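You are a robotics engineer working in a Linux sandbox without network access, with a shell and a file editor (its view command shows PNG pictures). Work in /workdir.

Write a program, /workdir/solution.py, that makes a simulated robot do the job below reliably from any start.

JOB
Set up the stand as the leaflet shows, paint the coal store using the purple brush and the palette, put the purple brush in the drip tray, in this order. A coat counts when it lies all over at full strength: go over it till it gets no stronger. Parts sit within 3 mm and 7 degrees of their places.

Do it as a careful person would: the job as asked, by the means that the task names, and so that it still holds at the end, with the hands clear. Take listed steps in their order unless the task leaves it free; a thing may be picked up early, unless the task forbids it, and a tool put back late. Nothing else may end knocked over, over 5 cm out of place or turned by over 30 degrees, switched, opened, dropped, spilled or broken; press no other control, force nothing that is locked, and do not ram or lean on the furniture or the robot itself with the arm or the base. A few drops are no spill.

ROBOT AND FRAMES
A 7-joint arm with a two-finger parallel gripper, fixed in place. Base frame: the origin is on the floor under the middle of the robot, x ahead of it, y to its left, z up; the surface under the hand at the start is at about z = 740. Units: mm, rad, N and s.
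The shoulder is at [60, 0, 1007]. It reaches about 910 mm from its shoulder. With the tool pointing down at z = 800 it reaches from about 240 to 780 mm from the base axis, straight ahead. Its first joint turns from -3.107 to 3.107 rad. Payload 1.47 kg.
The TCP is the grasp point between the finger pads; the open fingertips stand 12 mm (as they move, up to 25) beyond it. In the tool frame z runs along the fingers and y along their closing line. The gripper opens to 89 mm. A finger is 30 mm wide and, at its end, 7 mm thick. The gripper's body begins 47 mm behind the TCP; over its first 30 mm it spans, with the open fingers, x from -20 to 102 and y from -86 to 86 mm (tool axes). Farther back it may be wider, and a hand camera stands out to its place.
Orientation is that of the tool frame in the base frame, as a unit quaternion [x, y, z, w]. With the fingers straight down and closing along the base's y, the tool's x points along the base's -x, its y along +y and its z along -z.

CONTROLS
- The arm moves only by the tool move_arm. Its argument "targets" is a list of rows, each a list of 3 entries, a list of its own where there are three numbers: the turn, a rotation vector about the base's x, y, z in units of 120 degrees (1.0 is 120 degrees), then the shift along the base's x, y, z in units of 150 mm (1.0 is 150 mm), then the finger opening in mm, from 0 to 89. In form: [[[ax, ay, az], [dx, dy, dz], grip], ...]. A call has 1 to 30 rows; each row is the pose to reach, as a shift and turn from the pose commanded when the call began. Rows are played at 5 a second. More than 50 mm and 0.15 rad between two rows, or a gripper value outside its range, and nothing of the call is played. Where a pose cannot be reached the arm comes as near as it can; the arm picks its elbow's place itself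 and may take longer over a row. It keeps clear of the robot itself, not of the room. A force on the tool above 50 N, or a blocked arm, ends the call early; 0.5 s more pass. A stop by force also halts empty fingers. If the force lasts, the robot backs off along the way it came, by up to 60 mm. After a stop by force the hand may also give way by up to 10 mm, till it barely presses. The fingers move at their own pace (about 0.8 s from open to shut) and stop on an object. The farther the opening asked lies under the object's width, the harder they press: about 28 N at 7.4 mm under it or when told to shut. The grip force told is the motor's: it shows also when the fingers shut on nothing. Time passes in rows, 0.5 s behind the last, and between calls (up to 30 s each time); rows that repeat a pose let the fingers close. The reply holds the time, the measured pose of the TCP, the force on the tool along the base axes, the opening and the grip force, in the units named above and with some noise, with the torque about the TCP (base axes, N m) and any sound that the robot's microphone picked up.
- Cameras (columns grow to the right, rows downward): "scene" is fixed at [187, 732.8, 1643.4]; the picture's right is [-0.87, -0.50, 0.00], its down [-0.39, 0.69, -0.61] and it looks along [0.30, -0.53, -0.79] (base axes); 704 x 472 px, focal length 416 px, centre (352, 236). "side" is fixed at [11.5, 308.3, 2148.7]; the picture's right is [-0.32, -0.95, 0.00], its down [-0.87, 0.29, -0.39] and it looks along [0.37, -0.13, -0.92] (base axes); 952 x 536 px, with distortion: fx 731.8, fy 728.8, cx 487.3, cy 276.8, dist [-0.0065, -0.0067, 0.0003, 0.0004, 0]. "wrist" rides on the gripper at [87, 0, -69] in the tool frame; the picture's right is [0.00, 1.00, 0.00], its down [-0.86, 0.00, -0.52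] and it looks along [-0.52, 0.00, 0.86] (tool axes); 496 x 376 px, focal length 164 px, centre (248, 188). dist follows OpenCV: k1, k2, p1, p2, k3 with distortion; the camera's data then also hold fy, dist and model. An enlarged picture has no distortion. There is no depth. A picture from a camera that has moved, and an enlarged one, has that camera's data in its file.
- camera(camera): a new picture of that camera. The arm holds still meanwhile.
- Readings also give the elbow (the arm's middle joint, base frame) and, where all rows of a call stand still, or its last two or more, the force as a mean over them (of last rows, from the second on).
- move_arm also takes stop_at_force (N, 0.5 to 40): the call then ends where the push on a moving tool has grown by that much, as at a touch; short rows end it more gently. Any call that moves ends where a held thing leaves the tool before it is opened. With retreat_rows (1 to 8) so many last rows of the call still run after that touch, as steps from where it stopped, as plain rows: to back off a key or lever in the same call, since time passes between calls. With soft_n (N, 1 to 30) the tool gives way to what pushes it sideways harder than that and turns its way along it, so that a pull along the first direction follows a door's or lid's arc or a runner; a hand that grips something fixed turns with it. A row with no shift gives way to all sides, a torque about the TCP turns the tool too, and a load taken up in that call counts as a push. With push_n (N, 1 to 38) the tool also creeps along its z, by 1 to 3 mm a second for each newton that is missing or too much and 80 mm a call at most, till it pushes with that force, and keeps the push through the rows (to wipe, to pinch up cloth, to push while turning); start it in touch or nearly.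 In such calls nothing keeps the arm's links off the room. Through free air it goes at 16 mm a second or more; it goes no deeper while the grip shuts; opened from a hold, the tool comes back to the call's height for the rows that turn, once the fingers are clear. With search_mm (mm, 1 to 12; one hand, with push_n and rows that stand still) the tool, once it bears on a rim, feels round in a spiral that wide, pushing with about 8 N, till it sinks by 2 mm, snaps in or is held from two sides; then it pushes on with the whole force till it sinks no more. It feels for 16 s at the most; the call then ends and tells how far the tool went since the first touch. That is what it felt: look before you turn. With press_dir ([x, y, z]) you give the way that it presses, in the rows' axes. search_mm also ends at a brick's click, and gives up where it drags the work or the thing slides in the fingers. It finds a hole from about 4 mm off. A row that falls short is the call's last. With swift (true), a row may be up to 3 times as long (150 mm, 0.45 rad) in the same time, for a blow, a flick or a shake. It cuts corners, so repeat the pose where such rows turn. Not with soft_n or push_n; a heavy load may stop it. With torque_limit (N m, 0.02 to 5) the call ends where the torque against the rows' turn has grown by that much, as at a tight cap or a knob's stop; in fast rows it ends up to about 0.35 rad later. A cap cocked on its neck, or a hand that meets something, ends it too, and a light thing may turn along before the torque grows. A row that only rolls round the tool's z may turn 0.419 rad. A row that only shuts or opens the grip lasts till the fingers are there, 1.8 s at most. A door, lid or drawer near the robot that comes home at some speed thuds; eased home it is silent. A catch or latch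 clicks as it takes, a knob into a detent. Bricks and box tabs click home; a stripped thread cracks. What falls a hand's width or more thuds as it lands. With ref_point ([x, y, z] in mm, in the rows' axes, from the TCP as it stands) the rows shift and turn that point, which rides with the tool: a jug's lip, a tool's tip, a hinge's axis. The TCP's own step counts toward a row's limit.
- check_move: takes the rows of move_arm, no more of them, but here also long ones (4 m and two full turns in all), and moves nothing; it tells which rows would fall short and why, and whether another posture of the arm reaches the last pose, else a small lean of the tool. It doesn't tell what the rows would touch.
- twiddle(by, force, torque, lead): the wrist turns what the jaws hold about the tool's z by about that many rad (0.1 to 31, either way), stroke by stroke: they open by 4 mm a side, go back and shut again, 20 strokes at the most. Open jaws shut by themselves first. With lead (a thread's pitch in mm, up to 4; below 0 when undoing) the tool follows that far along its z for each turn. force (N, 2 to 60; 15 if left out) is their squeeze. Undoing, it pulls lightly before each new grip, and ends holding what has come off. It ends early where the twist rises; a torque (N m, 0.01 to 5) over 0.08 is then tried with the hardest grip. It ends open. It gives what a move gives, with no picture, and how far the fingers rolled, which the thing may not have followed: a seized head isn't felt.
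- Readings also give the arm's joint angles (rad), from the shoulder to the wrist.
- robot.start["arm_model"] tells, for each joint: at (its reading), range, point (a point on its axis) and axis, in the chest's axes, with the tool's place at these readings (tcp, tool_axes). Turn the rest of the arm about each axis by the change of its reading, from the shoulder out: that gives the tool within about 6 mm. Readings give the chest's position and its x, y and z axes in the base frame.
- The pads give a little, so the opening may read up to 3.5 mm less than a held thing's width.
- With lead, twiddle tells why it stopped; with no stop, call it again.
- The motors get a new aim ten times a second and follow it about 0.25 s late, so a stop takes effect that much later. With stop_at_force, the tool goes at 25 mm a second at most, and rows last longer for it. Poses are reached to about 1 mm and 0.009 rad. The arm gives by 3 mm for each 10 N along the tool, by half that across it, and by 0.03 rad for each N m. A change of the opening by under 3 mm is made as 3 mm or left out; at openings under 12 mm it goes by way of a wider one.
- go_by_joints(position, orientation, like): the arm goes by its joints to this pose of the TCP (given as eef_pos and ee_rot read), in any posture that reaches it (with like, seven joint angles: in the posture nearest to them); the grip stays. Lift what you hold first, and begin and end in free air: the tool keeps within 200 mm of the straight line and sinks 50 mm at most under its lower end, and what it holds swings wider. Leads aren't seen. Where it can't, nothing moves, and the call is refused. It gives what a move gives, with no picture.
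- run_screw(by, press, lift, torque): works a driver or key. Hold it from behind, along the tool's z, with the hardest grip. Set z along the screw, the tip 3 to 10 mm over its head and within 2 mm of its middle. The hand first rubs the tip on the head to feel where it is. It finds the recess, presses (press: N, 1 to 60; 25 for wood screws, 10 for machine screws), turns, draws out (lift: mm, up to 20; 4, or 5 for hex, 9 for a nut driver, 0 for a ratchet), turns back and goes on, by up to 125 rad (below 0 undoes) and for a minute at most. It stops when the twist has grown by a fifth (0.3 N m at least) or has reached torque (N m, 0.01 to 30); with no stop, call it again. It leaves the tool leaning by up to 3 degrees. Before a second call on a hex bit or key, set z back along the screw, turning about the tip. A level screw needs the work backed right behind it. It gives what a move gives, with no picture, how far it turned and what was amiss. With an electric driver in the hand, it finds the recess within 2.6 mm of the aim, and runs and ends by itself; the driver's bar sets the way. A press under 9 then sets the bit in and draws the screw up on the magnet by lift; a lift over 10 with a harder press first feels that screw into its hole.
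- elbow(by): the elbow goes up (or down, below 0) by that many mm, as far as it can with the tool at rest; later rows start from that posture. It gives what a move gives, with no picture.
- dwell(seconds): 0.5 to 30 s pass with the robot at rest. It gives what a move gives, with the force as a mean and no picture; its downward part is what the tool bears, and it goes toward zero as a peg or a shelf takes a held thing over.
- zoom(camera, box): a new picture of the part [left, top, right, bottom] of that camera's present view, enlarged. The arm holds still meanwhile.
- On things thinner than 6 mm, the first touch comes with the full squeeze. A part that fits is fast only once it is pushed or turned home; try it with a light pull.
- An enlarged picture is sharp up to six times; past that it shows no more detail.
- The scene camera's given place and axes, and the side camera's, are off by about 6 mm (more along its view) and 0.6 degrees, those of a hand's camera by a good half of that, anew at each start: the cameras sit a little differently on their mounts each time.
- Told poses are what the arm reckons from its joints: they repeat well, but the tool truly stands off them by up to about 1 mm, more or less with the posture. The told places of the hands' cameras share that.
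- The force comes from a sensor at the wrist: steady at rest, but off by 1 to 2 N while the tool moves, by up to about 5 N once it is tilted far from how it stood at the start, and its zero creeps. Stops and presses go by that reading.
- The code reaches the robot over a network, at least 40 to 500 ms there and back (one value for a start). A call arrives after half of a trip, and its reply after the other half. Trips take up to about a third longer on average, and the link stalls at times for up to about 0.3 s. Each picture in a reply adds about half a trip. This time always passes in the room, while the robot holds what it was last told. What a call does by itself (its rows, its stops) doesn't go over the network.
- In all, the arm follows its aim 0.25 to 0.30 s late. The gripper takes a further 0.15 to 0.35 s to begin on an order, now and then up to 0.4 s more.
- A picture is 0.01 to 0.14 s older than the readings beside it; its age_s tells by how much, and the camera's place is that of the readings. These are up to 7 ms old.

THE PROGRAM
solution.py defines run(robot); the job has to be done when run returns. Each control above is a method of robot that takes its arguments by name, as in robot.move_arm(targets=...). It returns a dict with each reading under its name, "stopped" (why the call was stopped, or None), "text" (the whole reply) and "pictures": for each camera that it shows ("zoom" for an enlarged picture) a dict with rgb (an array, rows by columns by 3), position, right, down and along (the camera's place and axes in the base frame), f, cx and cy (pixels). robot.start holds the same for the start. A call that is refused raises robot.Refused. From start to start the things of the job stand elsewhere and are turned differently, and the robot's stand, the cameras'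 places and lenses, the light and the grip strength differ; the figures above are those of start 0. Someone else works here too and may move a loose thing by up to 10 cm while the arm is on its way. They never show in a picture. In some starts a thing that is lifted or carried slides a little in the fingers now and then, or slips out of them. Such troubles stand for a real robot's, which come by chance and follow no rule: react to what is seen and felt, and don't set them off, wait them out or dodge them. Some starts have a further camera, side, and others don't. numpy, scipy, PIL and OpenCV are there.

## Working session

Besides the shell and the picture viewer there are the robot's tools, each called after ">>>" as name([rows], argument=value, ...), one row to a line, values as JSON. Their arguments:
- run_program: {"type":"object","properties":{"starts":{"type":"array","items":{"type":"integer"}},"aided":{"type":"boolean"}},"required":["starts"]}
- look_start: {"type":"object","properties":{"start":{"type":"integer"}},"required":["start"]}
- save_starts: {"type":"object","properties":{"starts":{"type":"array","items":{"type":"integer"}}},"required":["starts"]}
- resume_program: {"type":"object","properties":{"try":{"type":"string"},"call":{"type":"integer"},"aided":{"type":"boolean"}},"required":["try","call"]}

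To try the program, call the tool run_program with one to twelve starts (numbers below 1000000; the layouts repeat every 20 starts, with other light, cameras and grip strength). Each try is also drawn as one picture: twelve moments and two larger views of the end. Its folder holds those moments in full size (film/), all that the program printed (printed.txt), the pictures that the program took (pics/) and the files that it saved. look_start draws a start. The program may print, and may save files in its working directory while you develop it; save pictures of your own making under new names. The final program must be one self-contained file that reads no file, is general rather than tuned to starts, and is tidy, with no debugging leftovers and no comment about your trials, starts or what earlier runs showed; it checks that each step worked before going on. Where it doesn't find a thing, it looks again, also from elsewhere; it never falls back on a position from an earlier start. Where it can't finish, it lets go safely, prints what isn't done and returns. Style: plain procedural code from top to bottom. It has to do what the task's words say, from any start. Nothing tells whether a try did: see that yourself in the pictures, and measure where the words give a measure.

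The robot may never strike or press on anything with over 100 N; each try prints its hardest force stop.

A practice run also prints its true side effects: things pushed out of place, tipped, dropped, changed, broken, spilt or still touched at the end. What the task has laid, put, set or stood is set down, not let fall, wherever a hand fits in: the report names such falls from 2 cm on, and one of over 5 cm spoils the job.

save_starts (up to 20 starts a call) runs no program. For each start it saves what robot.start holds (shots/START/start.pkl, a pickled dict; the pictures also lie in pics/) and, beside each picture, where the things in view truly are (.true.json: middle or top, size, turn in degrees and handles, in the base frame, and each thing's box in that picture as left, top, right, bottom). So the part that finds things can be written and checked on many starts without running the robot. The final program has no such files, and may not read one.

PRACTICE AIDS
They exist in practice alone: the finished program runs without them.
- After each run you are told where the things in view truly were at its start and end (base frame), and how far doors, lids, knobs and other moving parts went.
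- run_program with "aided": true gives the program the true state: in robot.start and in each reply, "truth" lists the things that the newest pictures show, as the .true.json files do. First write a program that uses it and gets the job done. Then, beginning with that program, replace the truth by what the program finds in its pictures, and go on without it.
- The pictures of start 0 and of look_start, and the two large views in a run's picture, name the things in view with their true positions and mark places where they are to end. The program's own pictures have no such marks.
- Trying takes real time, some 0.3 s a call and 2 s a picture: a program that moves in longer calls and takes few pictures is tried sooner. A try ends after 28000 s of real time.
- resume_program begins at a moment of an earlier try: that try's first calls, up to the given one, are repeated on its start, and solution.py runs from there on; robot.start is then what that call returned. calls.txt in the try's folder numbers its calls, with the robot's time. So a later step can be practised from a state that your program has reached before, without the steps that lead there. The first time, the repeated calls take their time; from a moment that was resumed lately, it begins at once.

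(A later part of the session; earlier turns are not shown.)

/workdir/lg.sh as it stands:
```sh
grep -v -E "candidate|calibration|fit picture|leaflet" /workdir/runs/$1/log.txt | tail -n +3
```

```bash
cd /workdir; sh lg.sh 015_start12 | grep -v travel | cut -c1-330
```

```text
[64.0] CHECKPOINT 54 brown pot
[64.0] plan brown pot 0.57 heading 195 tilt 0 width 34 yaw 345
[89.3] confirm brown pot 0.64 [-0.26 -0.62 -0.38] [0. 0. 0.]
[91.2] confirm brown pot 0.62 [ 0.87  0.4  -0.2 ] [0. 0. 0.]
[97.8] gripped 34.0 27.5 [0.2, 0.3, -0.1]
[99.3] hold [0.66 0.66 0.37 0.33 0.33 0.39] [-0.37 -0.05 -0.16] [-0.06  0.05 -0.02] 34.0
[104.6] hold [0.6  0.53 0.37 0.26 0.3  0.45] [ 0.07  0.01 -0.03] [-0.   -0.01  0.05] 34.0
[107.2] hold [0.59 0.6  0.4  0.39 0.29 0.33] [ 0.11 -0.    0.05] [-0.02  0.21 -0.04] 34.0
[107.2] stand here 0.98 [-0.41 -0.52 -0.23]
[109.9] above [ 0.26 -0.1  16.65] [-0.13  0.23 -0.27]
[111.7] down [ 0.71  0.64 12.25] [-0.09  0.07 -0.27] [-0.4, -0.4, 0.0] stopped in row 5: the force on the tool changed by as much as was asked; the commanded pose now lies on the row's line, as far along as the tool got
[115.1] searched [ 0.72  0.31 -0.25] [ 0.08  0.37 -0.1 ] [0.3, 0.0, 0.4] clock: 115.1
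eef_pos: [541.7, 353.8, 789.3]
ee_rot: [0.708, 0.706, 0.001, 0.001]
wrist_force: [0.3, 0.0, 0.4]
mean force: [-0.76, -1.16, 3.79]
wrist_torque: [-0.07, 0.03, 0.0]
width: 34.0
grasp_force: 27.8
joint angles: [0.377, 0.663, 0.307, 1.67, -0.255, 0.845, -0.777]
elbow: [259.0, 95.7, 1207.0]
joints allow a turn about the tool's z of: [4.538, -2.618]
the tool went since the first touch: [-0.4, -0.3, -12.5]
chest position: [0.0, -0.0, 1007.0]
chest axes: [[1.0, 0.0, 0.0], [0.0, 1.0, 0.0], [0.0, 0.0, 1.0]]
stopped in row 5: it sank and bears again, or is held from two sides; the commanded pose is now the measured one
[117.2] pressed [ 0.47  0.45 -0.25] [ 0.08  0.37 -0.1 ] [-1.3, -1.1, 3.7]
[121.5] confirm brown pot 0.49 [-0.61 -0.04 -0.49] [0. 0. 0.]
[121.5] seated [-91.13  49.72   8.53] -15.01
[123.3]       TRUTH stubby brown paint pot [-91.67  49.94  42.93] yaw -116.03 tilt 0 foot [748.0, 818.0]
[123.3] CHECKPOINT 76 red pot
[123.3] plan red pot 0.51 heading 120 tilt 0 width 34 yaw 45
[129.4] confirm red pot 0.63 [-0.39 -1.2  -0.38] [0. 0. 0.]
[131.3] confirm red pot 0.63 [-0.02 -0.13 -0.22] [0. 0. 0.]
[137.8] gripped 34.0 27.3 [0.4, 0.2, -0.1]
[139.2] hold [0.7  0.26 0.31 0.35 0.28 0.28] [-0.63 -0.03 -0.22] [-0.1   0.2  -0.02] 34.0
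[144.8] hold [0.59 0.61 0.33 0.34 0.38 0.33] [-0.15 -0.07  0.74] [ 0.11  2.42 -0.04] 34.0
[147.4] hold [0.58 0.47 0.36 0.37 0.28 0.31] [0.05 0.19 0.  ] [-0.2   0.05 -0.03] 34.0
[147.4] stand here 0.94 [-0.6  -0.13 -0.35]
[150.2] above [-0.16 -0.15 16.58] [0.   0.03 0.29]
[151.9] down [ 0.12 -0.01 12.78] [0.   0.03 0.29] [0.1, -0.5, -0.2] stopped in row 4: the force on the tool changed by as much as was asked; the commanded pose now lies on the row's line, as far along as the tool got
[155.3] searched [ 0.23 -1.09 -0.15] [ 1.02 -0.09  0.95] [0.6, 0.1, 0.3] clock: 155.3
eef_pos: [541.0, 295.7, 789.8]
ee_rot: [0.788, 0.615, -0.011, 0.014]
wrist_force: [0.6, 0.1, 0.3]
mean force: [-0.79, -1.53, 4.11]
wrist_torque: [-0.03, 0.02, 0.0]
width: 34.0
grasp_force: 27.0
joint angles: [0.326, 0.571, 0.264, 1.808, -0.239, 0.812, -0.606]
elbow: [245.9, 77.9, 1225.9]
joints allow a turn about the tool's z of: [4.363, -2.793]
the tool went since the first touch: [-1.3, -1.2, -13.0]
chest position: [0.0, -0.0, 1007.0]
chest axes: [[1.0, 0.0, 0.0], [0.0, 1.0, 0.0], [0.0, 0.0, 1.0]]
stopped in row 5: it sank and bears again, or is held from two sides; the commanded pose is now the measured one
[157.4] pressed [ 0.51 -0.8  -0.25] [ 1.02 -0.09  0.95] [-0.9, -1.1, 3.5]
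[161.8] confirm red pot 0.51 [-0.78  0.35 -0.46] [0. 0. 0.]
[161.8] seated [-31.13  49.18   8.43] 44.98
[163.7]       TRUTH stubby red paint pot [-31.67  49.91  42.93] yaw 55.97 tilt 0 foot [748.0, 818.0]
[163.7] CHECKPOINT 98 cream pot
[163.7] plan cream pot 0.49 heading 135 tilt 0 width 34 yaw 30
[169.3] confirm cream pot 0.65 [-0.33 -1.12 -0.22] [0. 0. 0.]
[171.1] confirm cream pot 0.67 [ 0.08 -0.05 -0.05] [0. 0. 0.]
[177.7] gripped 33.2 27.5 [0.2, 0.3, -0.3]
[179.1] hold [0.56 0.57 0.4  0.37 0.36 0.32] [-0.76  0.04  1.05] [-0.26  2.62  0.  ] 33.2
[184.9] hold [0.55 0.53 0.28 0.41 0.38 0.41] [-0.11 -0.09  0.07] [ 0.29  0.02 -0.08] 33.2
[187.6] hold [0.57 0.55 0.26 0.39 0.35 0.37] [ 0.03  0.06 -0.  ] [-0.07  0.01 -0.02] 33.2
[187.6] stand here 0.99 [-0.28 -0.4  -0.37]
[190.3] above [-0.71 -0.11 16.18] [-0.08  0.23 -0.22]
[191.9] down [-0.03  0.07 12.68] [-0.08  0.23 -0.22] [0.4, 0.0, 0.0] stopped in row 4: the force on the tool changed by as much as was asked; the commanded pose now lies on the row's line, as far along as the tool got
[195.3] searched [ 0.31 -1.22 -0.24] [0.48 0.31 0.27] [-0.3, -0.1, 0.6] clock: 195.3
eef_pos: [541.3, 235.8, 790.3]
ee_rot: [0.792, 0.61, -0.015, 0.012]
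wrist_force: [-0.3, -0.1, 0.6]
mean force: [-0.83, -1.04, 4.33]
wrist_torque: [-0.01, 0.01, 0.0]
width: 33.2
grasp_force: 27.7
joint angles: [0.243, 0.489, 0.239, 1.936, -0.202, 0.764, -0.709]
elbow: [234.1, 55.9, 1242.0]
joints allow a turn about the tool's z of: [4.538, -2.793]
the tool went since the first touch: [-1.2, -1.2, -12.9]
chest position: [0.0, -0.0, 1007.0]
chest axes: [[1.0, 0.0, 0.0], [0.0, 1.0, 0.0], [0.0, 0.0, 1.0]]
stopped in row 5: it sank and bears again, or is held from two sides; the commanded pose is now the measured one
[197.4] pressed [ 0.48 -0.8  -0.35] [0.47 0.43 0.27] [-1.7, -1.1, 3.9]
[201.7] confirm cream pot 0.57 [-0.69  0.04 -0.19] [0. 0. 0.]
[201.7] seated [29.34 49.2   8.59] 30.0
[203.6]       TRUTH stubby cream paint pot [29.33 49.87 42.93] yaw -26.03 tilt 0 foot [748.0, 818.0]
[203.6] CHECKPOINT 120 grey pot
[203.6] plan grey pot 0.58 heading 105 tilt 0 width 34 yaw 60
[209.9] confirm grey pot 0.65 [-1.33 -1.27 -0.31] [0. 0. 0.]
[211.8] confirm grey pot 0.63 [ 0.   -0.33  0.07] [0. 0. 0.]
[218.2] gripped 34.0 27.3 [-0.3, 0.2, -0.2]
[219.6] hold [0.65 0.51 0.36 0.35 0.35 0.32] [-0.38 -0.05 -0.38] [-0.16  0.24 -0.  ] 34.0
[227.9] hold [0.64 0.64 0.38 0.4  0.31 0.45] [-0.12  0.12  0.73] [-0.13  2.4  -0.03] 34.0
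[230.5] hold [0.57 0.57 0.27 0.41 0.32 0.32] [-0.09 -0.    0.  ] [-0.01 -0.07 -0.02] 34.0
[230.5] stand here 0.98 [-0.89  0.17 -0.14]
[233.3] above [-0.38 -0.42 15.95] [-0.24  0.04  0.22]
[235.1] down [ 0.07 -1.14 11.66] [-0.35  0.08  0.21] [0.4, -0.7, -1.0] stopped in row 5: the force on the tool changed by as much as was asked; the commanded pose now lies on the row's line, as far along as the tool got
[253.4] searched [ 1.42 -1.34 -1.04] [1.94 0.97 5.34] [-6.4, 2.0, 6.9] clock: 253.4
eef_pos: [542.6, 174.4, 789.9]
ee_rot: [0.764, 0.645, -0.006, -0.001]
wrist_force: [-6.4, 2.0, 6.9]
mean force: [0.4, -0.44, 6.48]
wrist_torque: [0.02, 0.1, 0.04]
width: 34.0
grasp_force: 27.8
joint angles: [0.138, 0.419, 0.218, 2.051, -0.143, 0.698, -0.953]
elbow: [223.0, 33.9, 1254.1]
joints allow a turn about the tool's z of: [4.712, -2.618]
the tool went since the first touch: [0.5, -2.1, -0.6]
chest position: [-0.2, -0.0, 1007.0]
chest axes: [[1.0, 0.0, 0.0003], [0.0, 1.0, 0.0], [-0.0003, 0.0, 1.0]]
[255.5] pressed [ 1.48 -1.4  -1.04] [1.75 0.79 4.45] [-4.1, 2.3, 3.3]
[259.9] confirm grey pot 0.56 [ 0.81 -0.05 -0.4 ] [ 0.  0. -0.]
[259.9] seated [89.86 49.99  7.93] 59.98
[261.9]       TRUTH stubby grey paint pot [89.33 50.84 42.93] yaw -123.03 tilt 0 foot [748.0, 818.0]
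[261.9] CHECKPOINT 143 sponge
[261.9] plan sponge 1.95 heading 0 tilt 0 width 32 yaw 180
[268.6] confirm sponge 0.86 [0.48 1.02 0.14] [ 0.  0. -1.]
[270.6] confirm sponge 0.84 [-0.02  0.25 -0.1 ] [ 0.    0.   -0.07]
[275.7] gripped 25.5 6.3 [0.1, -0.3, 2.3]
[277.1] hold [0.86 0.86 0.35 0.39 0.31 0.28] [-2.92  0.02  1.93] [-0.02 -2.13 -0.06] 25.5
[282.6] hold [0.83 0.84 0.37 0.39 0.32 0.46] [ 0.19  0.03 -0.07] [-0.05  0.26  0.21] 25.5
[285.1] hold [0.88 0.82 0.41 0.38 0.49 0.48] [-0.3   0.2   0.06] [-0.09 -0.35 -0.18] 25.5
[285.1] stand here 0.95 [ 0.37  0.35 -0.19]
[287.7] above [-0.12 -0.64 14.12] [-0.21  0.13  0.11]
[289.5] down [-0.12 -0.64  9.82] [-0.21  0.13  0.11] [0.0, 0.2, 0.5] stopped in row 4: the force on the tool changed by as much as was asked; the commanded pose now lies on the row's line, as far along as the tool got
[294.1] searched [-2.64  0.46 -2.57] [-0.21  0.29  0.11] [0.6, 0.4, 1.6] clock: 294.1
eef_pos: [540.9, 398.1, 788.5]
ee_rot: [0.706, 0.708, 0.014, -0.013]
wrist_force: [0.6, 0.4, 1.6]
mean force: [-0.27, -0.95, 5.94]
wrist_torque: [-0.02, 0.04, 0.0]
width: 25.5
grasp_force: 6.7
joint angles: [0.401, 0.744, 0.356, 1.559, -0.276, 0.864, -0.728]
elbow: [268.9, 109.2, 1189.2]
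joints allow a turn about the tool's z of: [4.363, -2.618]
the tool went since the first touch: [-1.8, -2.8, -12.5]
chest position: [0.0, -0.0, 1007.0]
chest axes: [[1.0, 0.0, 0.0], [0.0, 1.0, 0.0], [0.0, 0.0, 1.0]]
stopped in row 5: it sank and bears again, or is held from two sides; the commanded pose is now the measured one
[296.2] pressed [-2.52  0.36 -2.68] [-0.21  0.13  0.11] [-1.2, -1.3, 5.6]
[300.7] confirm sponge 0.29 [-0.85  1.11  0.05] [ 0.    0.   -3.64]
[300.7] seated [-133.52   48.54    8.69] 176.31
[302.5]       TRUTH dabbing sponge [-131.67   48.97   30.93] yaw 179.97 tilt 23 foot [753.0, 789.0]
[302.5] CHECKPOINT 165 thimble cup
[302.5] plan thimble cup 1.76 heading 105 tilt 0 width 29 yaw 345
[309.6] confirm thimble cup 0.62 [-0.39 -0.66 -0.16] [0. 0. 0.]
[311.9] confirm thimble cup 0.67 [-0.53  0.3   0.28] [0. 0. 0.]
[316.7] gripped 29.5 27.4 [0.3, 0.2, 0.1]
[318.2] hold [0.65 0.63 0.25 0.25 0.23 0.25] [-0.48  0.09  0.25] [-0.4  -0.44 -0.01] 29.5
[324.4] hold [0.68 0.69 0.18 0.22 0.2  0.21] [ 0.29  0.02 -0.28] [-0.05  0.08 -0.  ] 29.5
[327.0] hold [0.65 0.66 0.21 0.2  0.24 0.23] [-0.3  -0.01  0.2 ] [ 0.02 -0.14  0.01] 29.5
[327.0] stand here 0.98 [-0.8  -0.61  0.11]
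[329.9] above [-0.03 -0.14 14.35] [-0.3   0.07 -0.22]
[332.4] down [ 0.12 -0.31  4.35] [-0.3   0.07 -0.22] [0.3, 0.2, 0.3] stopped in row 8: the force on the tool changed by as much as was asked; the commanded pose now lies on the row's line, as far along as the tool got
[334.5] pressed [-0.08  0.05  4.35] [-0.3   0.07 -0.22] [-0.9, -1.1, 3.6]
[338.9] confirm thimble cup 0.72 [ 0.05  1.14 -0.11] [ 0.  0. -0.]
[338.9] seated [-126.58   -9.3    15.85] -15.05
[340.8]       TRUTH thimble cup [194.34  61.78  12.93] yaw -30.03 tilt 0 foot [740.0, 766.0]
[340.8]       TRUTH thimble cup [-126.7   -10.04   26.93] yaw 72.97 tilt 0 foot [754.0, 780.0]
[340.8] CHECKPOINT 186 thimble cup
[340.8] plan thimble cup 2.44 heading 180 tilt 0 width 29 yaw 285
[347.5] confirm thimble cup 0.54 [-1.06 -0.6   0.18] [0. 0. 0.]
[349.8] confirm thimble cup 0.58 [-0.56  0.06  0.56] [0. 0. 0.]
[354.8] gripped 29.2 27.6 [0.2, 0.1, 0.3]
[356.2] hold [0.66 0.67 0.21 0.18 0.16 0.19] [-0.91 -0.34  0.18] [ 0.33 -0.69  0.01] 29.2
[364.1] hold [0.64 0.64 0.23 0.17 0.32 0.17] [ 0.41 -0.01 -0.21] [0.07 0.46 0.08] 29.2
[366.7] hold [0.68 0.65 0.19 0.18 0.22 0.21] [-0.15  0.06  0.07] [-0.06 -0.1   0.04] 29.2
[366.7] stand here 0.99 [ 0.36 -0.89  0.29]
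[369.3] above [-0.19  0.48 14.14] [-0.07  0.14 -0.12]
[371.6] down [-0.24  0.29  4.24] [-0.07  0.14 -0.12] [0.2, 0.3, 0.1] stopped in row 7: the force on the tool changed by as much as was asked; the commanded pose now lies on the row's line, as far along as the tool got
[373.6] pressed [-0.54  0.14  4.04] [-0.04  0.37 -0.12] [-0.2, -0.8, 4.9]
[378.2] confirm thimble cup 0.75 [-1.15  0.08 -0.01] [0. 0. 0.]
[378.2] seated [-126.99  -55.44   15.82] -75.05
[380.1]       TRUTH thimble cup [-126.73  -56.04   26.93] yaw -104.03 tilt 0 foot [754.0, 780.0]
[380.1]       TRUTH thimble cup [-126.7   -10.04   26.93] yaw 72.97 tilt 0 foot [754.0, 780.0]
[380.1] CHECKPOINT 208 palette
[380.1] plan palette 3.89 heading 270 tilt 0 width 42 yaw 180
[386.6] confirm palette 0.86 [ 1.04  0.96 -0.25] [ 0.    0.   -0.37]
[388.8] confirm palette 0.84 [0.61 0.06 0.22] [0. 0. 0.]
[393.6] gripped 42.0 27.3 [0.1, 0.0, -0.1]
[395.1] hold [0.81 0.72 0.3  0.19 0.22 0.34] [ 0.09 -0.08 -0.05] [-0.03 -0.3  -0.22] 42.0
[400.3] hold [0.79 0.67 0.35 0.19 0.23 0.21] [-0.02 -0.01  0.09] [-0.04  0.05  0.02] 42.0
[402.9] hold [0.76 0.72 0.5  0.2  0.23 0.32] [ 0.02  0.01 -0.03] [-0.04 -0.02 -0.01] 42.0
[402.9] stand here 0.98 [ 0.39  0.78 -0.18]
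[405.6] above [-0.23 -0.06 10.6 ] [-0.08  0.36 -0.01]
[407.3] down [-0.07 -0.26  6.6 ] [-0.08  0.24  0.11] [-0.1, 0.3, -0.3] stopped in row 4: the force on the tool changed by as much as was asked; the commanded pose now lies on the row's line, as far along as the tool got
[423.8] searched [ 0.72 -0.02  2.6 ] [0.49 0.59 0.91] [-0.3, -0.2, 0.7] clock: 423.8
eef_pos: [459.9, 203.6, 790.5]
ee_rot: [1.0, 0.008, -0.001, 0.004]
wrist_force: [-0.3, -0.2, 0.7]
mean force: [-1.11, -0.71, 7.04]
wrist_torque: [0.03, 0.02, -0.01]
width: 42.0
grasp_force: 27.7
joint angles: [0.148, 0.248, 0.319, 2.316, -0.147, 0.599, 0.564]
elbow: [176.9, 34.0, 1278.9]
joints allow a turn about the tool's z of: [2.618, -4.189]
the tool went since the first touch: [-0.1, 0.7, 0.2]
chest position: [0.0, -0.0, 1007.0]
chest axes: [[1.0, 0.0, 0.0], [0.0, 1.0, 0.0], [0.0, 0.0, 1.0]]
stopped in row 5: it sank and bears again, or is held from two sides; the commanded pose is now the measured one
[425.9] pressed [ 0.79 -0.15  2.3 ] [0.26 0.47 0.68] [-2.9, -1.8, 7.0]
[430.3] confirm palette 0.86 [ 0.71 -0.44 -1.22] [0.   0.   0.53]
[430.3] seated [ 60.9  -32.33  16.39] -179.55
[432.1]       TRUTH palette [ 61.29 -32.14  24.93] yaw 0.97 tilt 0 foot [756.0, 774.0]
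[432.1] CHECKPOINT 230 beaker
[432.1] plan beaker 1.38 heading 180 tilt 0 width 44 yaw 300
[439.3] confirm beaker 0.97 [-0.54 -0.75  0.37] [0. 0. 0.]
[441.4] confirm beaker 0.86 [-0.23 -0.12  0.1 ] [0. 0. 0.]
[447.3] gripped 43.2 27.1 [0.2, 0.6, 0.0]
[448.8] hold [0.85 0.51 0.24 0.17 0.26 0.32] [-0.88 -0.09 -0.04] [-0.15 -0.43 -0.03] 43.2
[454.4] hold [0.91 0.9  0.24 0.23 0.35 0.31] [ 0.07  0.09 -0.03] [-0.13 -0.02 -0.02] 43.2
[456.9] hold [0.91 0.9  0.24 0.28 0.33 0.29] [ 0.01 -0.02  0.  ] [ 0.03  0.04 -0.02] 43.2
[456.9] stand here 0.94 [ 0.14 -0.92 -0.22]
[459.6] above [-0.55  0.71 14.65] [0.13 0.17 0.17]
[461.7] down [0.72 0.14 6.66] [-0.01  0.09  0.17] [0.1, 0.3, -1.1] stopped in row 6: the force on the tool changed by as much as was asked; the commanded pose now lies on the row's line, as far along as the tool got
[463.7] pressed [0.71 0.2  6.56] [0.21 0.03 0.17] [-4.0, -2.5, 4.6]
[468.0] confirm beaker 0.38 [ 3.62 -1.44 -0.12] [ 0.  0. -0.]
[468.0] seated [-62.16 -36.44  17.72] -60.0
[470.0]       TRUTH brush washing beaker [-62.71 -34.07  37.93] yaw 117.97 tilt 7 foot [751.0, 805.0]
[470.0] CHECKPOINT 251 handle
[470.0] plan handle 1.17 heading 75 tilt 0 width 34 yaw 90
[476.5] confirm handle 0.85 [-0.61 -0.64 -0.44] [ 0.   0.  -1.2]
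[478.5] confirm handle 0.83 [-0.33 -0.28  0.07] [ 0.    0.   -0.05]
[484.6] gripped 33.5 27.2 [0.5, 0.4, -0.1]
[486.1] hold [0.74 0.8  0.3  0.3  0.31 0.3 ] [-1.42 -0.04  0.64] [-0.08 -0.52 -0.  ] 33.5
[493.5] hold [0.77 0.76 0.32 0.25 0.3  0.35] [-0.08  0.09 -0.05] [-0.15 -0.21  0.23] 33.5
[496.0] hold [0.75 0.75 0.29 0.23 0.26 0.27] [-0.13 -0.04  0.11] [0.03 0.   0.18] 33.5
[496.0] stand here 0.93 [-0.53  0.48 -0.25]
[498.8] above [-0.04 -0.04 21.39] [-0.06  0.01 -0.21]
[500.6] down [-0.14 -0.04 16.69] [-0.06  0.01 -0.21] [0.4, 0.2, 0.0] stopped in row 5: the force on the tool changed by as much as was asked; the commanded pose now lies on the row's line, as far along as the tool got
[504.2] searched [-0.58 -1.11  0.4 ] [-0.26 -0.29  0.45] [0.2, 0.4, 0.7] clock: 504.2
eef_pos: [447.2, 265.3, 788.8]
ee_rot: [0.789, 0.615, 0.006, -0.002]
wrist_force: [0.2, 0.4, 0.7]
mean force: [-0.29, -0.61, 4.35]
wrist_torque: [-0.09, 0.05, 0.0]
width: 33.5
grasp_force: 27.5
joint angles: [0.319, 0.297, 0.278, 2.253, -0.134, 0.595, -0.627]
elbow: [183.0, 56.0, 1271.9]
joints allow a turn about the tool's z of: [4.538, -2.967]
the tool went since the first touch: [-1.1, -0.8, -16.0]
chest position: [0.0, -0.0, 1007.0]
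chest axes: [[1.0, 0.0, 0.0], [0.0, 1.0, 0.0], [0.0, 0.0, 1.0]]
stopped in row 5: it sank and bears again, or is held from two sides; the commanded pose is now the measured one
[506.2] pressed [-0.19 -0.81  0.3 ] [-0.26 -0.29  0.36] [-1.4, -0.5, 4.3]
[510.6] confirm handle 0.78 [-0.2   0.26 -0.36] [0.   0.   0.55]
[510.6] seated [ -0.74 -44.73   5.19] 90.54
[512.7]       TRUTH wooden painting handle [ -1.72 -44.11  32.93] yaw -0.03 tilt 0 foot [745.0, 802.0]
[512.7] CHECKPOINT 274 cradle
[512.7] plan cradle 1.8 heading 0 tilt 0 width 68 yaw 180
[519.7] confirm cradle 0.98 [-1.33  0.59 -1.13] [ 0.    0.   -0.01]
[522.0] confirm cradle 0.99 [-0.42  0.4  -0.1 ] [0.   0.   0.01]
[527.3] gripped 68.0 28.1 [0.3, 0.5, -0.2]
[528.7] hold [0.94 0.56 0.47 0.36 0.23 0.21] [ 0.07 -0.07 -0.47] [-0.1   0.23  0.  ] 68.0
[536.2] hold [0.95 0.87 0.54 0.3  0.23 0.16] [-0.15 -0.03  0.1 ] [ 0.07 -0.22 -0.02] 68.0
[538.8] hold [0.93 0.87 0.54 0.21 0.2  0.13] [ 0.06 -0.03 -0.05] [-0.03  0.03 -0.03] 68.0
[538.8] stand here 0.95 [-0.    0.68  0.17]
[538.8] base here 0.83 [-0.06  0.27 -0.  ] [ 0.    0.   -0.01]
[542.0] above [-0.09 -0.52 11.12] [ 0.04  0.25 -0.27]
[543.8] down [-0.29 -0.46  6.32] [ 0.2   0.25 -0.27] [0.6, 0.1, -0.7] stopped in row 4: the force on the tool changed by as much as was asked; the commanded pose now lies on the row's line, as far along as the tool got
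[554.9] searched [-4.7   0.36  1.01] [-0.94 -1.04  1.02] [0.1, 1.7, 0.0] clock: 554.9
eef_pos: [446.8, 260.4, 815.9]
ee_rot: [0.697, 0.717, 0.011, 0.0]
wrist_force: [0.1, 1.7, 0.0]
mean force: [-1.03, -0.97, 6.74]
wrist_torque: [-0.01, 0.03, 0.01]
width: 68.0
grasp_force: 28.3
joint angles: [0.295, 0.22, 0.297, 2.264, -0.099, 0.648, -0.935]
elbow: [163.9, 47.9, 1281.9]
joints allow a turn about the tool's z of: [4.189, -2.793]
the tool went since the first touch: [-1.4, -4.9, 2.2]
chest position: [0.0, -0.0, 1007.0]
chest axes: [[1.0, 0.0, 0.0], [0.0, 1.0, 0.0], [0.0, 0.0, 1.0]]
stopped in row 5: it sank and bears again, or is held from two sides; the commanded pose is now the measured one
[557.0] pressed [-3.22 -0.38 -0.18] [-1.02 -1.28  1.02] [-0.4, 3.5, 4.0]
[561.3] confirm cradle 0.99 [-0.7  -0.84 -2.13] [0.   0.   1.01]
[561.3] seated [ -0.31 -43.94  52.67] -178.45
[563.3]       TRUTH model cradle [ -0.72 -44.11  59.93] yaw 1.97 tilt 0 foot [793.0, 807.0]
[563.3] CHECKPOINT 298 coal store
[563.3] plan coal store 0.61 heading 0 tilt 0 width 60 yaw 180
[572.6] confirm coal store 0.56 [-0.71  0.66 -1.33] [ 0.    0.   -0.35]
[574.5] confirm coal store 0.57 [-0.59  0.07 -0.48] [ 0.    0.   -0.09]
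[581.0] gripped 59.2 27.7 [0.3, 0.5, 0.0]
[582.4] hold [0.63 0.49 0.42 0.42 0.52 0.47] [ 0.68 -0.31 -2.9 ] [-0.07 -1.76  0.09] 59.2
[591.1] hold [0.66 0.66 0.46 0.42 0.34 0.48] [-0.2  -0.33  0.2 ] [ 0.06  0.05 -0.11] 59.2
[593.6] hold [0.7  0.71 0.44 0.41 0.55 0.46] [ 0.05  0.04 -0.07] [0.03 0.   0.31] 59.2
[593.6] stand here 1.0 [-0.    0.42  0.08]
[593.6] base here 0.98 [-0.15  0.16 -0.44] [ 0.    0.   -0.03]
[596.9] above [-0.18 -0.37  6.67] [-0.07 -0.13  0.17]
[598.6] down [-0.44 -0.43  2.96] [-0.15 -0.05  0.17] [0.1, 0.5, -0.1] stopped in row 4: the force on the tool changed by as much as was asked; the commanded pose now lies on the row's line, as far along as the tool got
[616.1] searched [ 0.57 -1.33  3.06] [0.24 0.03 0.99] [-3.7, -0.9, 6.6] clock: 616.1
eef_pos: [450.0, 262.8, 847.8]
ee_rot: [0.69, 0.724, 0.01, -0.01]
wrist_force: [-3.7, -0.9, 6.6]
mean force: [-1.35, 0.07, 6.15]
wrist_torque: [-0.24, 0.23, -0.02]
width: 59.2
grasp_force: 27.8
joint angles: [0.26, 0.169, 0.33, 2.22, -0.047, 0.747, -1.002]
elbow: [150.9, 42.1, 1287.0]
joints allow a turn about the tool's z of: [4.189, -2.094]
the tool went since the first touch: [1.1, 1.1, 0.0]
chest position: [-0.2, -0.1, 1007.0]
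chest axes: [[1.0, 0.0, 0.0002], [0.0, 1.0, 0.0001], [-0.0002, -0.0001, 1.0]]
[618.1] pressed [ 0.29 -1.56  3.17] [ 0.08 -0.14  0.5 ] [-2.6, 0.0, 2.9]
[623.0] confirm coal store 0.34 [ 4.44  1.13 -0.55] [ 0.    0.   -0.96]
[623.0] seated [ -4.56 -45.35  66.35] -179.45
[624.9]       TRUTH coal store [ -1.72 -43.11  96.93] yaw 1.97 tilt 0 foot [803.0, 871.0]
```

```bash
cd /workdir && sh lg.sh 015_start2 | grep -v -E "travel|hold|confirm.*pot" | cut -c1-330
```

```text
[59.3] CHECKPOINT 54 brown pot
[59.3] plan brown pot 0.89 heading 135 tilt 0 width 34 yaw 330
[90.4] gripped 34.1 20.3 [-0.1, 0.0, 0.3]
[101.5] stand here 0.98 [-0.47 -0.07  0.13]
[103.9] above [ 0.18  0.38 16.26] [0.31 0.15 0.13]
[105.5] down [ 0.37  0.33 12.66] [0.31 0.15 0.13] [-0.4, -0.3, -0.1] stopped in row 4: the force on the tool changed by as much as was asked; the commanded pose now lies on the row's line, as far along as the tool got
[108.8] searched [ 0.92 -1.05 -0.85] [0.69 0.49 0.19] [-0.4, -0.5, 0.7] clock: 108.8
eef_pos: [379.6, 458.1, 789.9]
ee_rot: [0.863, 0.504, -0.014, 0.01]
wrist_force: [-0.4, -0.5, 0.7]
mean force: [-1.39, -1.9, 4.22]
wrist_torque: [0.04, -0.04, 0.01]
width: 34.1
grasp_force: 19.8
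joint angles: [0.707, 0.565, 0.29, 1.82, -0.22, 0.822, 0.052]
elbow: [202.1, 141.0, 1227.1]
joints allow a turn about the tool's z of: [3.665, -3.491]
the tool went since the first touch: [-1.4, -1.3, -13.4]
chest position: [0.0, -0.0, 1007.0]
chest axes: [[1.0, 0.0, 0.0], [0.0, 1.0, 0.0], [0.0, 0.0, 1.0]]
stopped in row 5: it sank and bears again, or is held from two sides; the commanded pose is now the measured one
[110.7] pressed [ 0.73 -0.82 -0.95] [0.81 0.52 0.13] [-1.5, -2.2, 4.1]
[114.9] seated [-90.78  50.13   8.22] -30.03
[116.6]       TRUTH stubby brown paint pot [-90.32  50.63  42.93] yaw 80.01 tilt 0 foot [748.0, 818.0]
[116.6] CHECKPOINT 77 red pot
[116.6] plan red pot 0.55 heading 135 tilt 0 width 34 yaw 30
[130.5] gripped 34.1 19.8 [-0.1, -0.4, 0.2]
[142.3] stand here 0.93 [-0.31  0.33 -0.1 ]
[144.7] above [ 0.17 -0.83 16.51] [-0.03 -0.21 -0.1 ]
[147.7] down [ 0.73 -0.57 -0.29] [-0.03 -0.21 -0.1 ] [0.1, -0.3, 0.5] stopped in row 11: the force on the tool changed by as much as was asked; the commanded pose now lies on the row's line, as far along as the tool got
[149.6] pressed [ 0.82 -0.58 -0.39] [-0.11 -0.07 -0.1 ] [-1.0, -1.8, 4.2]
[153.8] seated [-31.06  50.48   8.52] 29.97
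[155.5]       TRUTH stubby red paint pot [-30.92  50.64  42.93] yaw -41.99 tilt 0 foot [748.0, 818.0]
[155.5] CHECKPOINT 99 cream pot
[155.5] plan cream pot 0.56 heading 120 tilt 0 width 34 yaw 255
[169.3] gripped 34.1 19.4 [0.0, 0.1, 0.4]
[180.7] stand here 0.98 [ 0.16 -0.6  -0.02]
[183.2] above [-0.07 -0.1  16.68] [ 0.2   0.11 -0.09]
[185.0] down [-0.1  -0.55 11.78] [ 0.2   0.11 -0.09] [0.0, -0.2, -0.6] stopped in row 5: the force on the tool changed by as much as was asked; the commanded pose now lies on the row's line, as far along as the tool got
[192.9] searched [ 0.31 -0.36 -0.01] [-0.21  1.65 -0.09] [0.0, 0.5, 0.2] clock: 192.9
eef_pos: [464.0, 371.5, 790.6]
ee_rot: [0.966, -0.259, 0.008, -0.011]
wrist_force: [0.0, 0.5, 0.2]
mean force: [-2.23, -0.51, 6.15]
wrist_torque: [0.06, 0.03, 0.01]
width: 34.1
grasp_force: 19.4
joint angles: [0.778, 0.482, -0.037, 1.943, 0.024, 0.689, 1.251]
elbow: [191.2, 127.1, 1241.9]
joints allow a turn about the tool's z of: [2.443, -4.887]
the tool went since the first touch: [-1.5, -1.1, 0.4]
chest position: [0.0, -0.0, 1007.0]
chest axes: [[1.0, 0.0, 0.0], [0.0, 1.0, 0.0], [0.0, 0.0, 1.0]]
stopped in row 5: it sank and bears again, or is held from two sides; the commanded pose is now the measured one
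[194.8] pressed [ 0.33 -0.53 -0.11] [-0.21  1.49 -0.09] [-0.9, -0.6, 3.8]
[199.0] seated [30.43 49.61  9.08] -105.01
[200.7]       TRUTH stubby cream paint pot [29.89 49.23 42.93] yaw 79.01 tilt 0 foot [748.0, 818.0]
[200.7] CHECKPOINT 122 grey pot
[200.7] plan grey pot 0.58 heading 135 tilt 0 width 34 yaw 240
[216.9] gripped 33.5 19.2 [0.1, -0.5, 0.3]
[228.6] stand here 0.97 [ 0.1  -0.48  0.04]
[230.9] above [ 0.33 -0.37 16.84] [ 0.02 -0.23  0.23]
[232.6] down [ 0.4  -0.49 11.64] [ 0.02 -0.23  0.23] [-0.3, -0.3, -0.5] stopped in row 5: the force on the tool changed by as much as was asked; the commanded pose now lies on the row's line, as far along as the tool got
[240.8] searched [ 0.6  -0.7  -0.05] [-0.82  1.05 -0.13] [0.3, 0.8, 0.4] clock: 240.8
eef_pos: [506.0, 329.9, 790.1]
ee_rot: [0.966, -0.259, 0.001, -0.009]
wrist_force: [0.3, 0.8, 0.4]
mean force: [-2.61, -0.86, 6.46]
wrist_torque: [0.05, 0.04, 0.01]
width: 33.5
grasp_force: 19.3
joint angles: [0.649, 0.506, -0.016, 1.901, 0.026, 0.719, 1.14]
elbow: [210.1, 113.0, 1238.1]
joints allow a turn about the tool's z of: [2.443, -4.887]
the tool went since the first touch: [-1.1, -1.0, 0.3]
chest position: [0.0, -0.0, 1007.0]
chest axes: [[1.0, 0.0, 0.0], [0.0, 1.0, 0.0], [0.0, 0.0, 1.0]]
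stopped in row 5: it sank and bears again, or is held from two sides; the commanded pose is now the measured one
[242.8] pressed [ 0.7  -0.73 -0.05] [-0.82  1.05 -0.13] [-0.1, 0.8, 3.3]
[246.5] seated [90.41 50.13  8.98] -120.04
[248.3]       TRUTH stubby grey paint pot [89.99 49.95 42.93] yaw -39.99 tilt 0 foot [748.0, 818.0]
[248.3] CHECKPOINT 146 sponge
[248.3] plan sponge 2.53 heading 180 tilt 0 width 32 yaw 0
[258.9] confirm sponge 0.98 [-0.05  0.26  0.19] [ 0.    0.   -0.06]
[260.7] confirm sponge 0.9 [-0.29 -0.2  -0.17] [0.   0.   0.02]
[265.0] gripped 26.5 4.6 [0.1, 0.2, 2.3]
[273.1] stand here 0.97 [-0.3   0.17  0.45]
[275.5] above [-0.44 -0.31 13.84] [0.03 0.23 0.08]
[277.2] down [-0.48  0.23  8.83] [0.09 0.37 0.08] [0.2, -0.3, 0.9] stopped in row 5: the force on the tool changed by as much as was asked; the commanded pose now lies on the row's line, as far along as the tool got
[279.2] pressed [-0.29  0.77  8.34] [0.24 0.31 0.08] [0.1, -1.3, 5.7]
[283.5] confirm sponge 0.35 [-1.34 -1.51 -0.07] [0.   0.   0.07]
[283.5] seated [-135.64   48.66   20.22] 0.07
[285.2]       TRUTH dabbing sponge [-129.92   49.21   29.93] yaw 0.01 tilt 57 foot [753.0, 786.0]
[285.2] CHECKPOINT 168 thimble cup
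[285.2] plan thimble cup 1.7 heading 45 tilt 0 width 29 yaw 45
[294.3] confirm thimble cup 0.54 [0.12 0.36 0.16] [ 0.  0. -0.]
[296.3] confirm thimble cup 0.57 [0.41 0.67 0.28] [ 0.  0. -0.]
[300.8] gripped 29.6 19.4 [0.2, -0.2, 0.1]
[313.2] stand here 0.9 [-0.35  0.58  0.18]
[315.6] above [ 0.37 -0.4  14.39] [-0.07 -0.01  0.47]
[317.8] down [ 0.07 -0.    4.69] [-0.07 -0.01  0.47] [0.0, -0.3, 0.6] stopped in row 7: the force on the tool changed by as much as was asked; the commanded pose now lies on the row's line, as far along as the tool got
[319.8] pressed [0.24 0.23 4.59] [-0.03 -0.11  0.47] [-0.3, -0.8, 5.5]
[324.1] confirm thimble cup 0.67 [ 1.16  0.74 -0.28] [ 0.  0. -0.]
[324.1] seated [-126.35   -8.5    15.99] 44.96
[326.0]       TRUTH thimble cup [ 234.27 -156.51   12.93] yaw 2.01 tilt 0 foot [740.0, 766.0]
[326.0]       TRUTH thimble cup [-126.37   -9.48   26.93] yaw -55.99 tilt 0 foot [754.0, 780.0]
[326.0] CHECKPOINT 191 thimble cup
[326.0] plan thimble cup 2.18 heading 60 tilt 0 width 29 yaw 45
[331.7] confirm thimble cup 0.59 [-0.03  0.43  0.06] [ 0.  0. -0.]
[333.6] confirm thimble cup 0.55 [0.08 0.28 0.45] [ 0.  0. -0.]
[338.1] gripped 29.6 19.3 [0.1, -0.3, 0.5]
[347.6] stand here 0.99 [-0.23  0.43 -0.03]
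[350.1] above [ 0.09 -0.45 14.49] [ 0.05 -0.01 -0.15]
[352.1] down [0.61 1.19 6.8 ] [ 0.42 -0.19 -0.15] [1.7, 1.8, 0.8] stopped in row 6: the force on the tool changed by as much as was asked; the commanded pose now lies on the row's line, as far along as the tool got
[354.0] pressed [0.54 1.25 6.6 ] [ 0.36 -0.09 -0.15] [1.1, 0.4, 4.9]
[358.0] confirm thimble cup 0.57 [ 1.06  1.27 -0.68] [ 0.  0. -0.]
[358.0] seated [-126.61  -54.21   17.38] 44.96
[359.6]       TRUTH thimble cup [-126.36  -56.15   26.93] yaw 48.01 tilt 0 foot [754.0, 780.0]
[359.6]       TRUTH thimble cup [-126.37   -9.48   26.93] yaw -55.99 tilt 0 foot [754.0, 780.0]
[359.6] CHECKPOINT 212 palette
[359.6] plan palette 4.24 heading 180 tilt 0 width 52 yaw 180
[366.7] confirm palette 0.8 [ 0.49 -0.22  0.02] [ 0.    0.   -0.25]
[368.7] confirm palette 0.89 [0.47 0.13 0.06] [ 0.    0.   -0.03]
[373.3] gripped 52.0 19.7 [0.3, -0.2, 0.5]
[377.5] TROUBLE stopped in row 6: the held thing left the tool; the commanded pose is now the measured one
```

```bash
cd /workdir && ls runs/015_start12/*.jpg | sed 's/.*\///' | tr '\n' ' '; cat mont.py; python3 mont.py sv/m.png 4 496 runs/015_start12/fit0{30,31,33,35}_*.jpg runs/015_start12/fit0{58,59,62,63}_*.jpg runs/015_start12/fit0{80,81,84,87}_*.jpg
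```

```text
fit001_brown_pot.jpg fit002_brown_pot.jpg fit003_brown_pot.jpg fit004_brown_pot.jpg fit005_brown_pot.jpg fit006_stand.jpg fit007_brown_pot.jpg fit008_red_pot.jpg fit009_red_pot.jpg fit010_red_pot.jpg fit011_red_pot.jpg fit012_red_pot.jpg fit013_stand.jpg fit014_red_pot.jpg fit015_cream_pot.jpg fit016_cream_pot.jpg fit017_cream_pot.jpg fit018_cream_pot.jpg fit019_cream_pot.jpg fit020_stand.jpg fit021_cream_pot.jpg fit022_grey_pot.jpg fit023_grey_pot.jpg fit024_grey_pot.jpg fit025_grey_pot.jpg fit026_grey_pot.jpg fit027_stand.jpg fit028_grey_pot.jpg fit029_sponge.jpg fit030_sponge.jpg fit031_sponge.jpg fit032_sponge.jpg fit033_sponge.jpg fit034_stand.jpg fit035_sponge.jpg fit036_thimble_cup.jpg fit037_thimble_cup.jpg fit038_thimble_cup.jpg fit039_thimble_cup.jpg fit040_thimble_cup.jpg fit041_stand.jpg fit042_thimble_cup.jpg fit043_thimble_cup.jpg fit044_thimble_cup.jpg fit045_thimble_cup.jpg fit046_thimble_cup.jpg fit047_thimble_cup.jpg fit048_stand.jpg fit049_thimble_cup.jpg fit050_palette.jpg fit051_palette.jpg fit052_palette.jpg fit053_palette.jpg fit054_palette.jpg fit055_stand.jpg fit056_palette.jpg fit057_beaker.jpg fit058_beaker.jpg fit059_beaker.jpg fit060_beaker.jpg fit061_beaker.jpg fit062_stand.jpg fit063_beaker.jpg fit064_handle.jpg fit065_handle.jpg fit066_handle.jpg fit067_handle.jpg fit068_handle.jpg fit069_stand.jpg fit070_handle.jpg fit071_cradle.jpg fit072_cradle.jpg fit073_cradle.jpg fit074_cradle.jpg fit075_cradle.jpg fit076_stand.jpg fit077_handle.jpg fit078_cradle.jpg fit079_coal_store.jpg fit080_coal_store.jpg fit081_coal_store.jpg fit082_coal_store.jpg fit083_coal_store.jpg fit084_stand.jpg fit085_cradle.jpg fit086_coal_store.jpg import sys,cv2,numpy as np
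def mont(files,out,cols=2,w=None,labels=True):
    ims=[cv2.imread(f) if isinstance(f,str) else f for f in files]
    W=w or max(i.shape[1] for i in ims)
    ims=[cv2.resize(i,(W,int(i.shape[0]*W/i.shape[1])),interpolation=cv2.INTER_AREA if W<i.shape[1] else cv2.INTER_CUBIC) for i in ims]
    H=max(i.shape[0] for i in ims)
    ims=[cv2.copyMakeBorder(i,0,H-i.shape[0],0,0,0) for i in ims]
    if labels:
        for f,i in zip(files,ims):
            if isinstance(f,str): cv2.putText(i,f.split('/')[-1][:-4],(4,14),0,0.5,(0,255,0),1)
    while len(ims)%cols: ims.append(ims[0]*0)
    cv2.imwrite(out,np.vstack([np.hstack(ims[i:i+cols]) for i in range(0,len(ims),cols)]))
if __name__=='__main__':
    mont(sys.argv[4:],sys.argv[1],int(sys.argv[2]),int(sys.argv[3]) or None)[ WARN:0@0.073] global loadsave.cpp:275 findDecoder imread_('runs/015_start12/fit087_*.jpg'): can't open/read file: check file path/integrity
Traceback (most recent call last):
  File "/workdir/mont.py", line 14, in <module>
    mont(sys.argv[4:],sys.argv[1],int(sys.argv[2]),int(sys.argv[3]) or None)
    ~~~~^^^^^^^^^^^^^^^^^^^^^^^^^^^^^^^^^^^^^^^^^^^^^^^^^^^^^^^^^^^^^^^^^^^^
  File "/workdir/mont.py", line 5, in mont
    ims=[cv2.resize(i,(W,int(i.shape[0]*W/i.shape[1])),interpolation=cv2.INTER_AREA if W<i.shape[1] else cv2.INTER_CUBIC) for i in ims]
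                             ^^^^^^^
AttributeError: 'NoneType' object has no attribute 'shape'
```

View /workdir/sv/m.png

```text
The path /workdir/sv/m.png does not exist. Please provide a valid path.
```

```bash
cd /workdir && python3 mont.py sv/m.png 4 496 runs/015_start12/fit0{30,31,33,35}_*.jpg runs/015_start12/fit0{58,59,62,63}_*.jpg runs/015_start12/fit0{80,81,83,86}_*.jpg
```

```text
(no output)
```

View /workdir/sv/m.png

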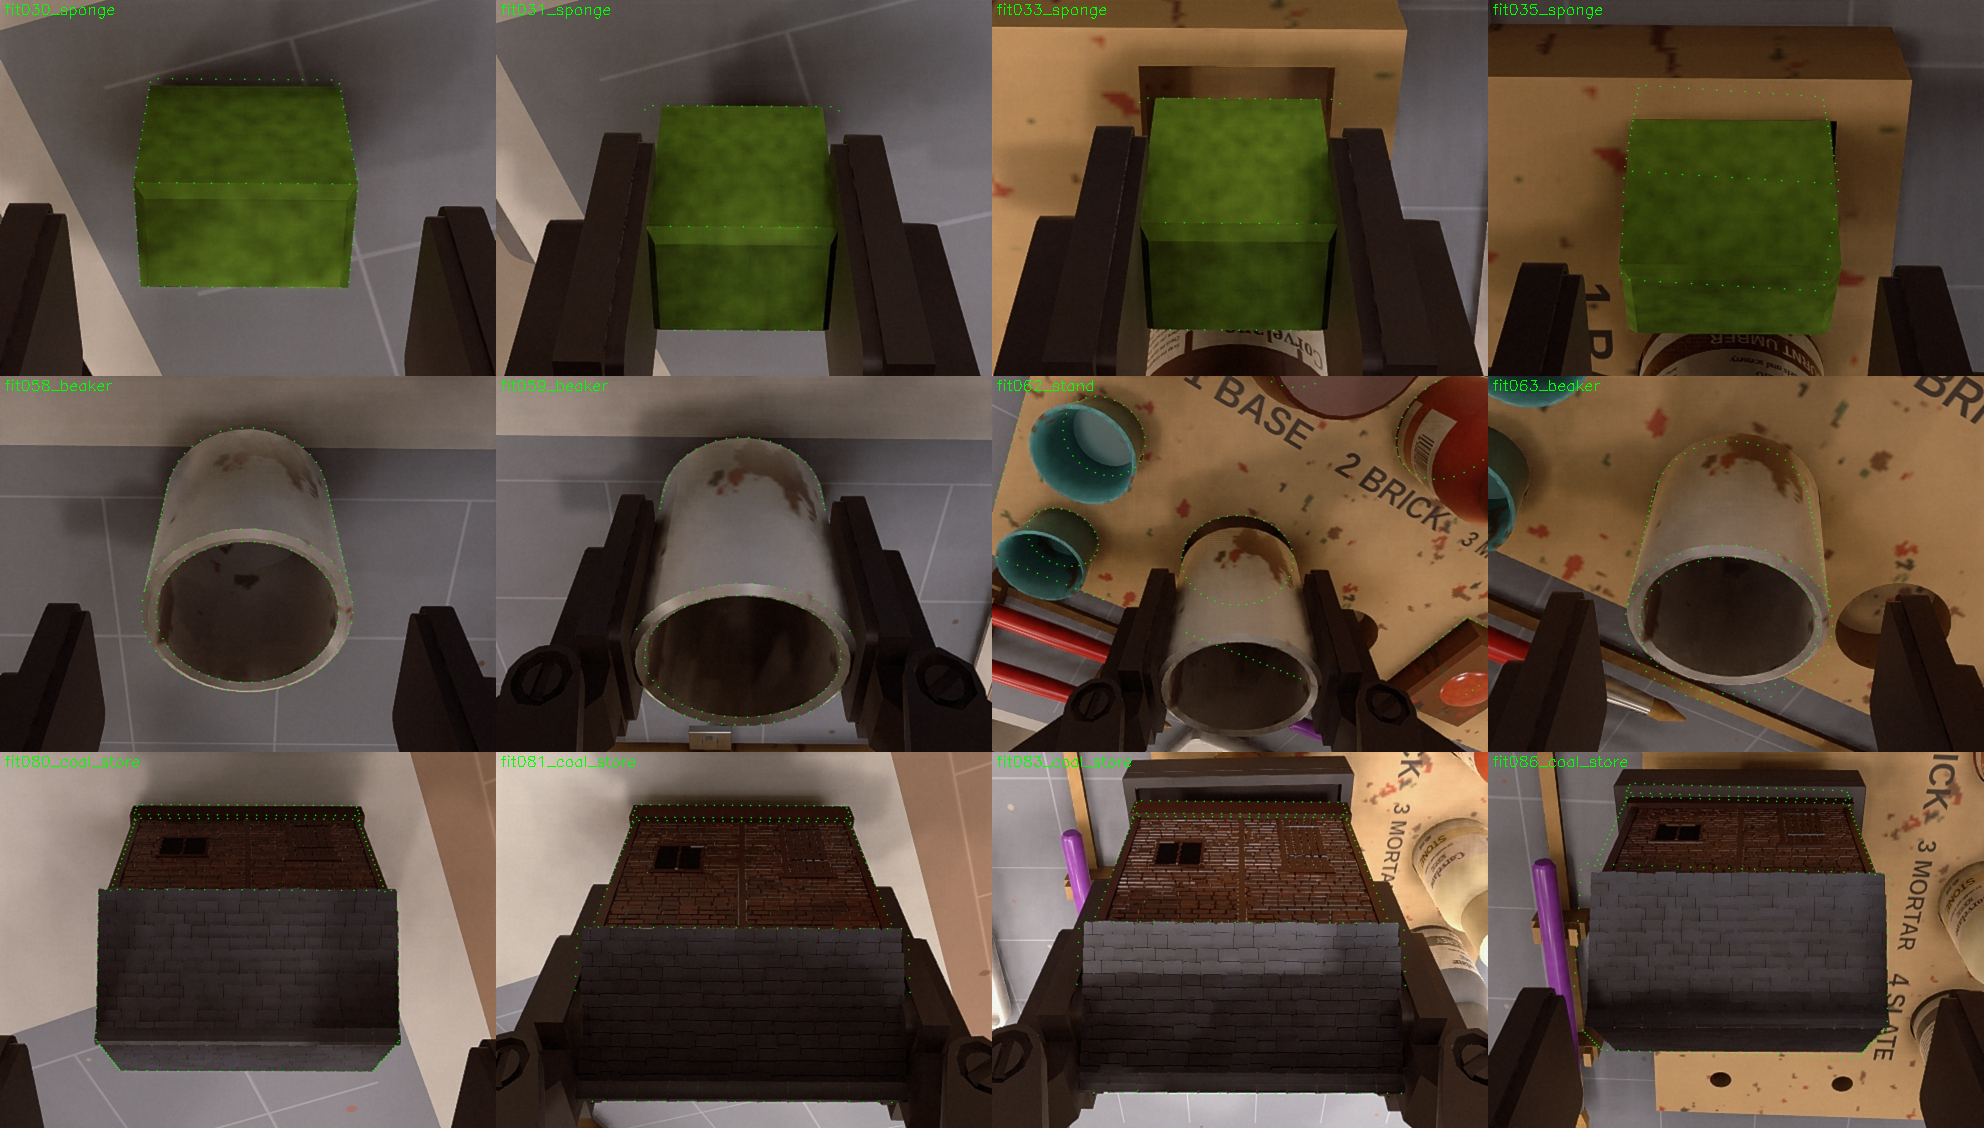

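```bash
cd /workdir && python3 mont.py sv/m.png 2 992 runs/015_start12/fit0{16,17,65,37}_*.jpg
```

```text
(no output)
```

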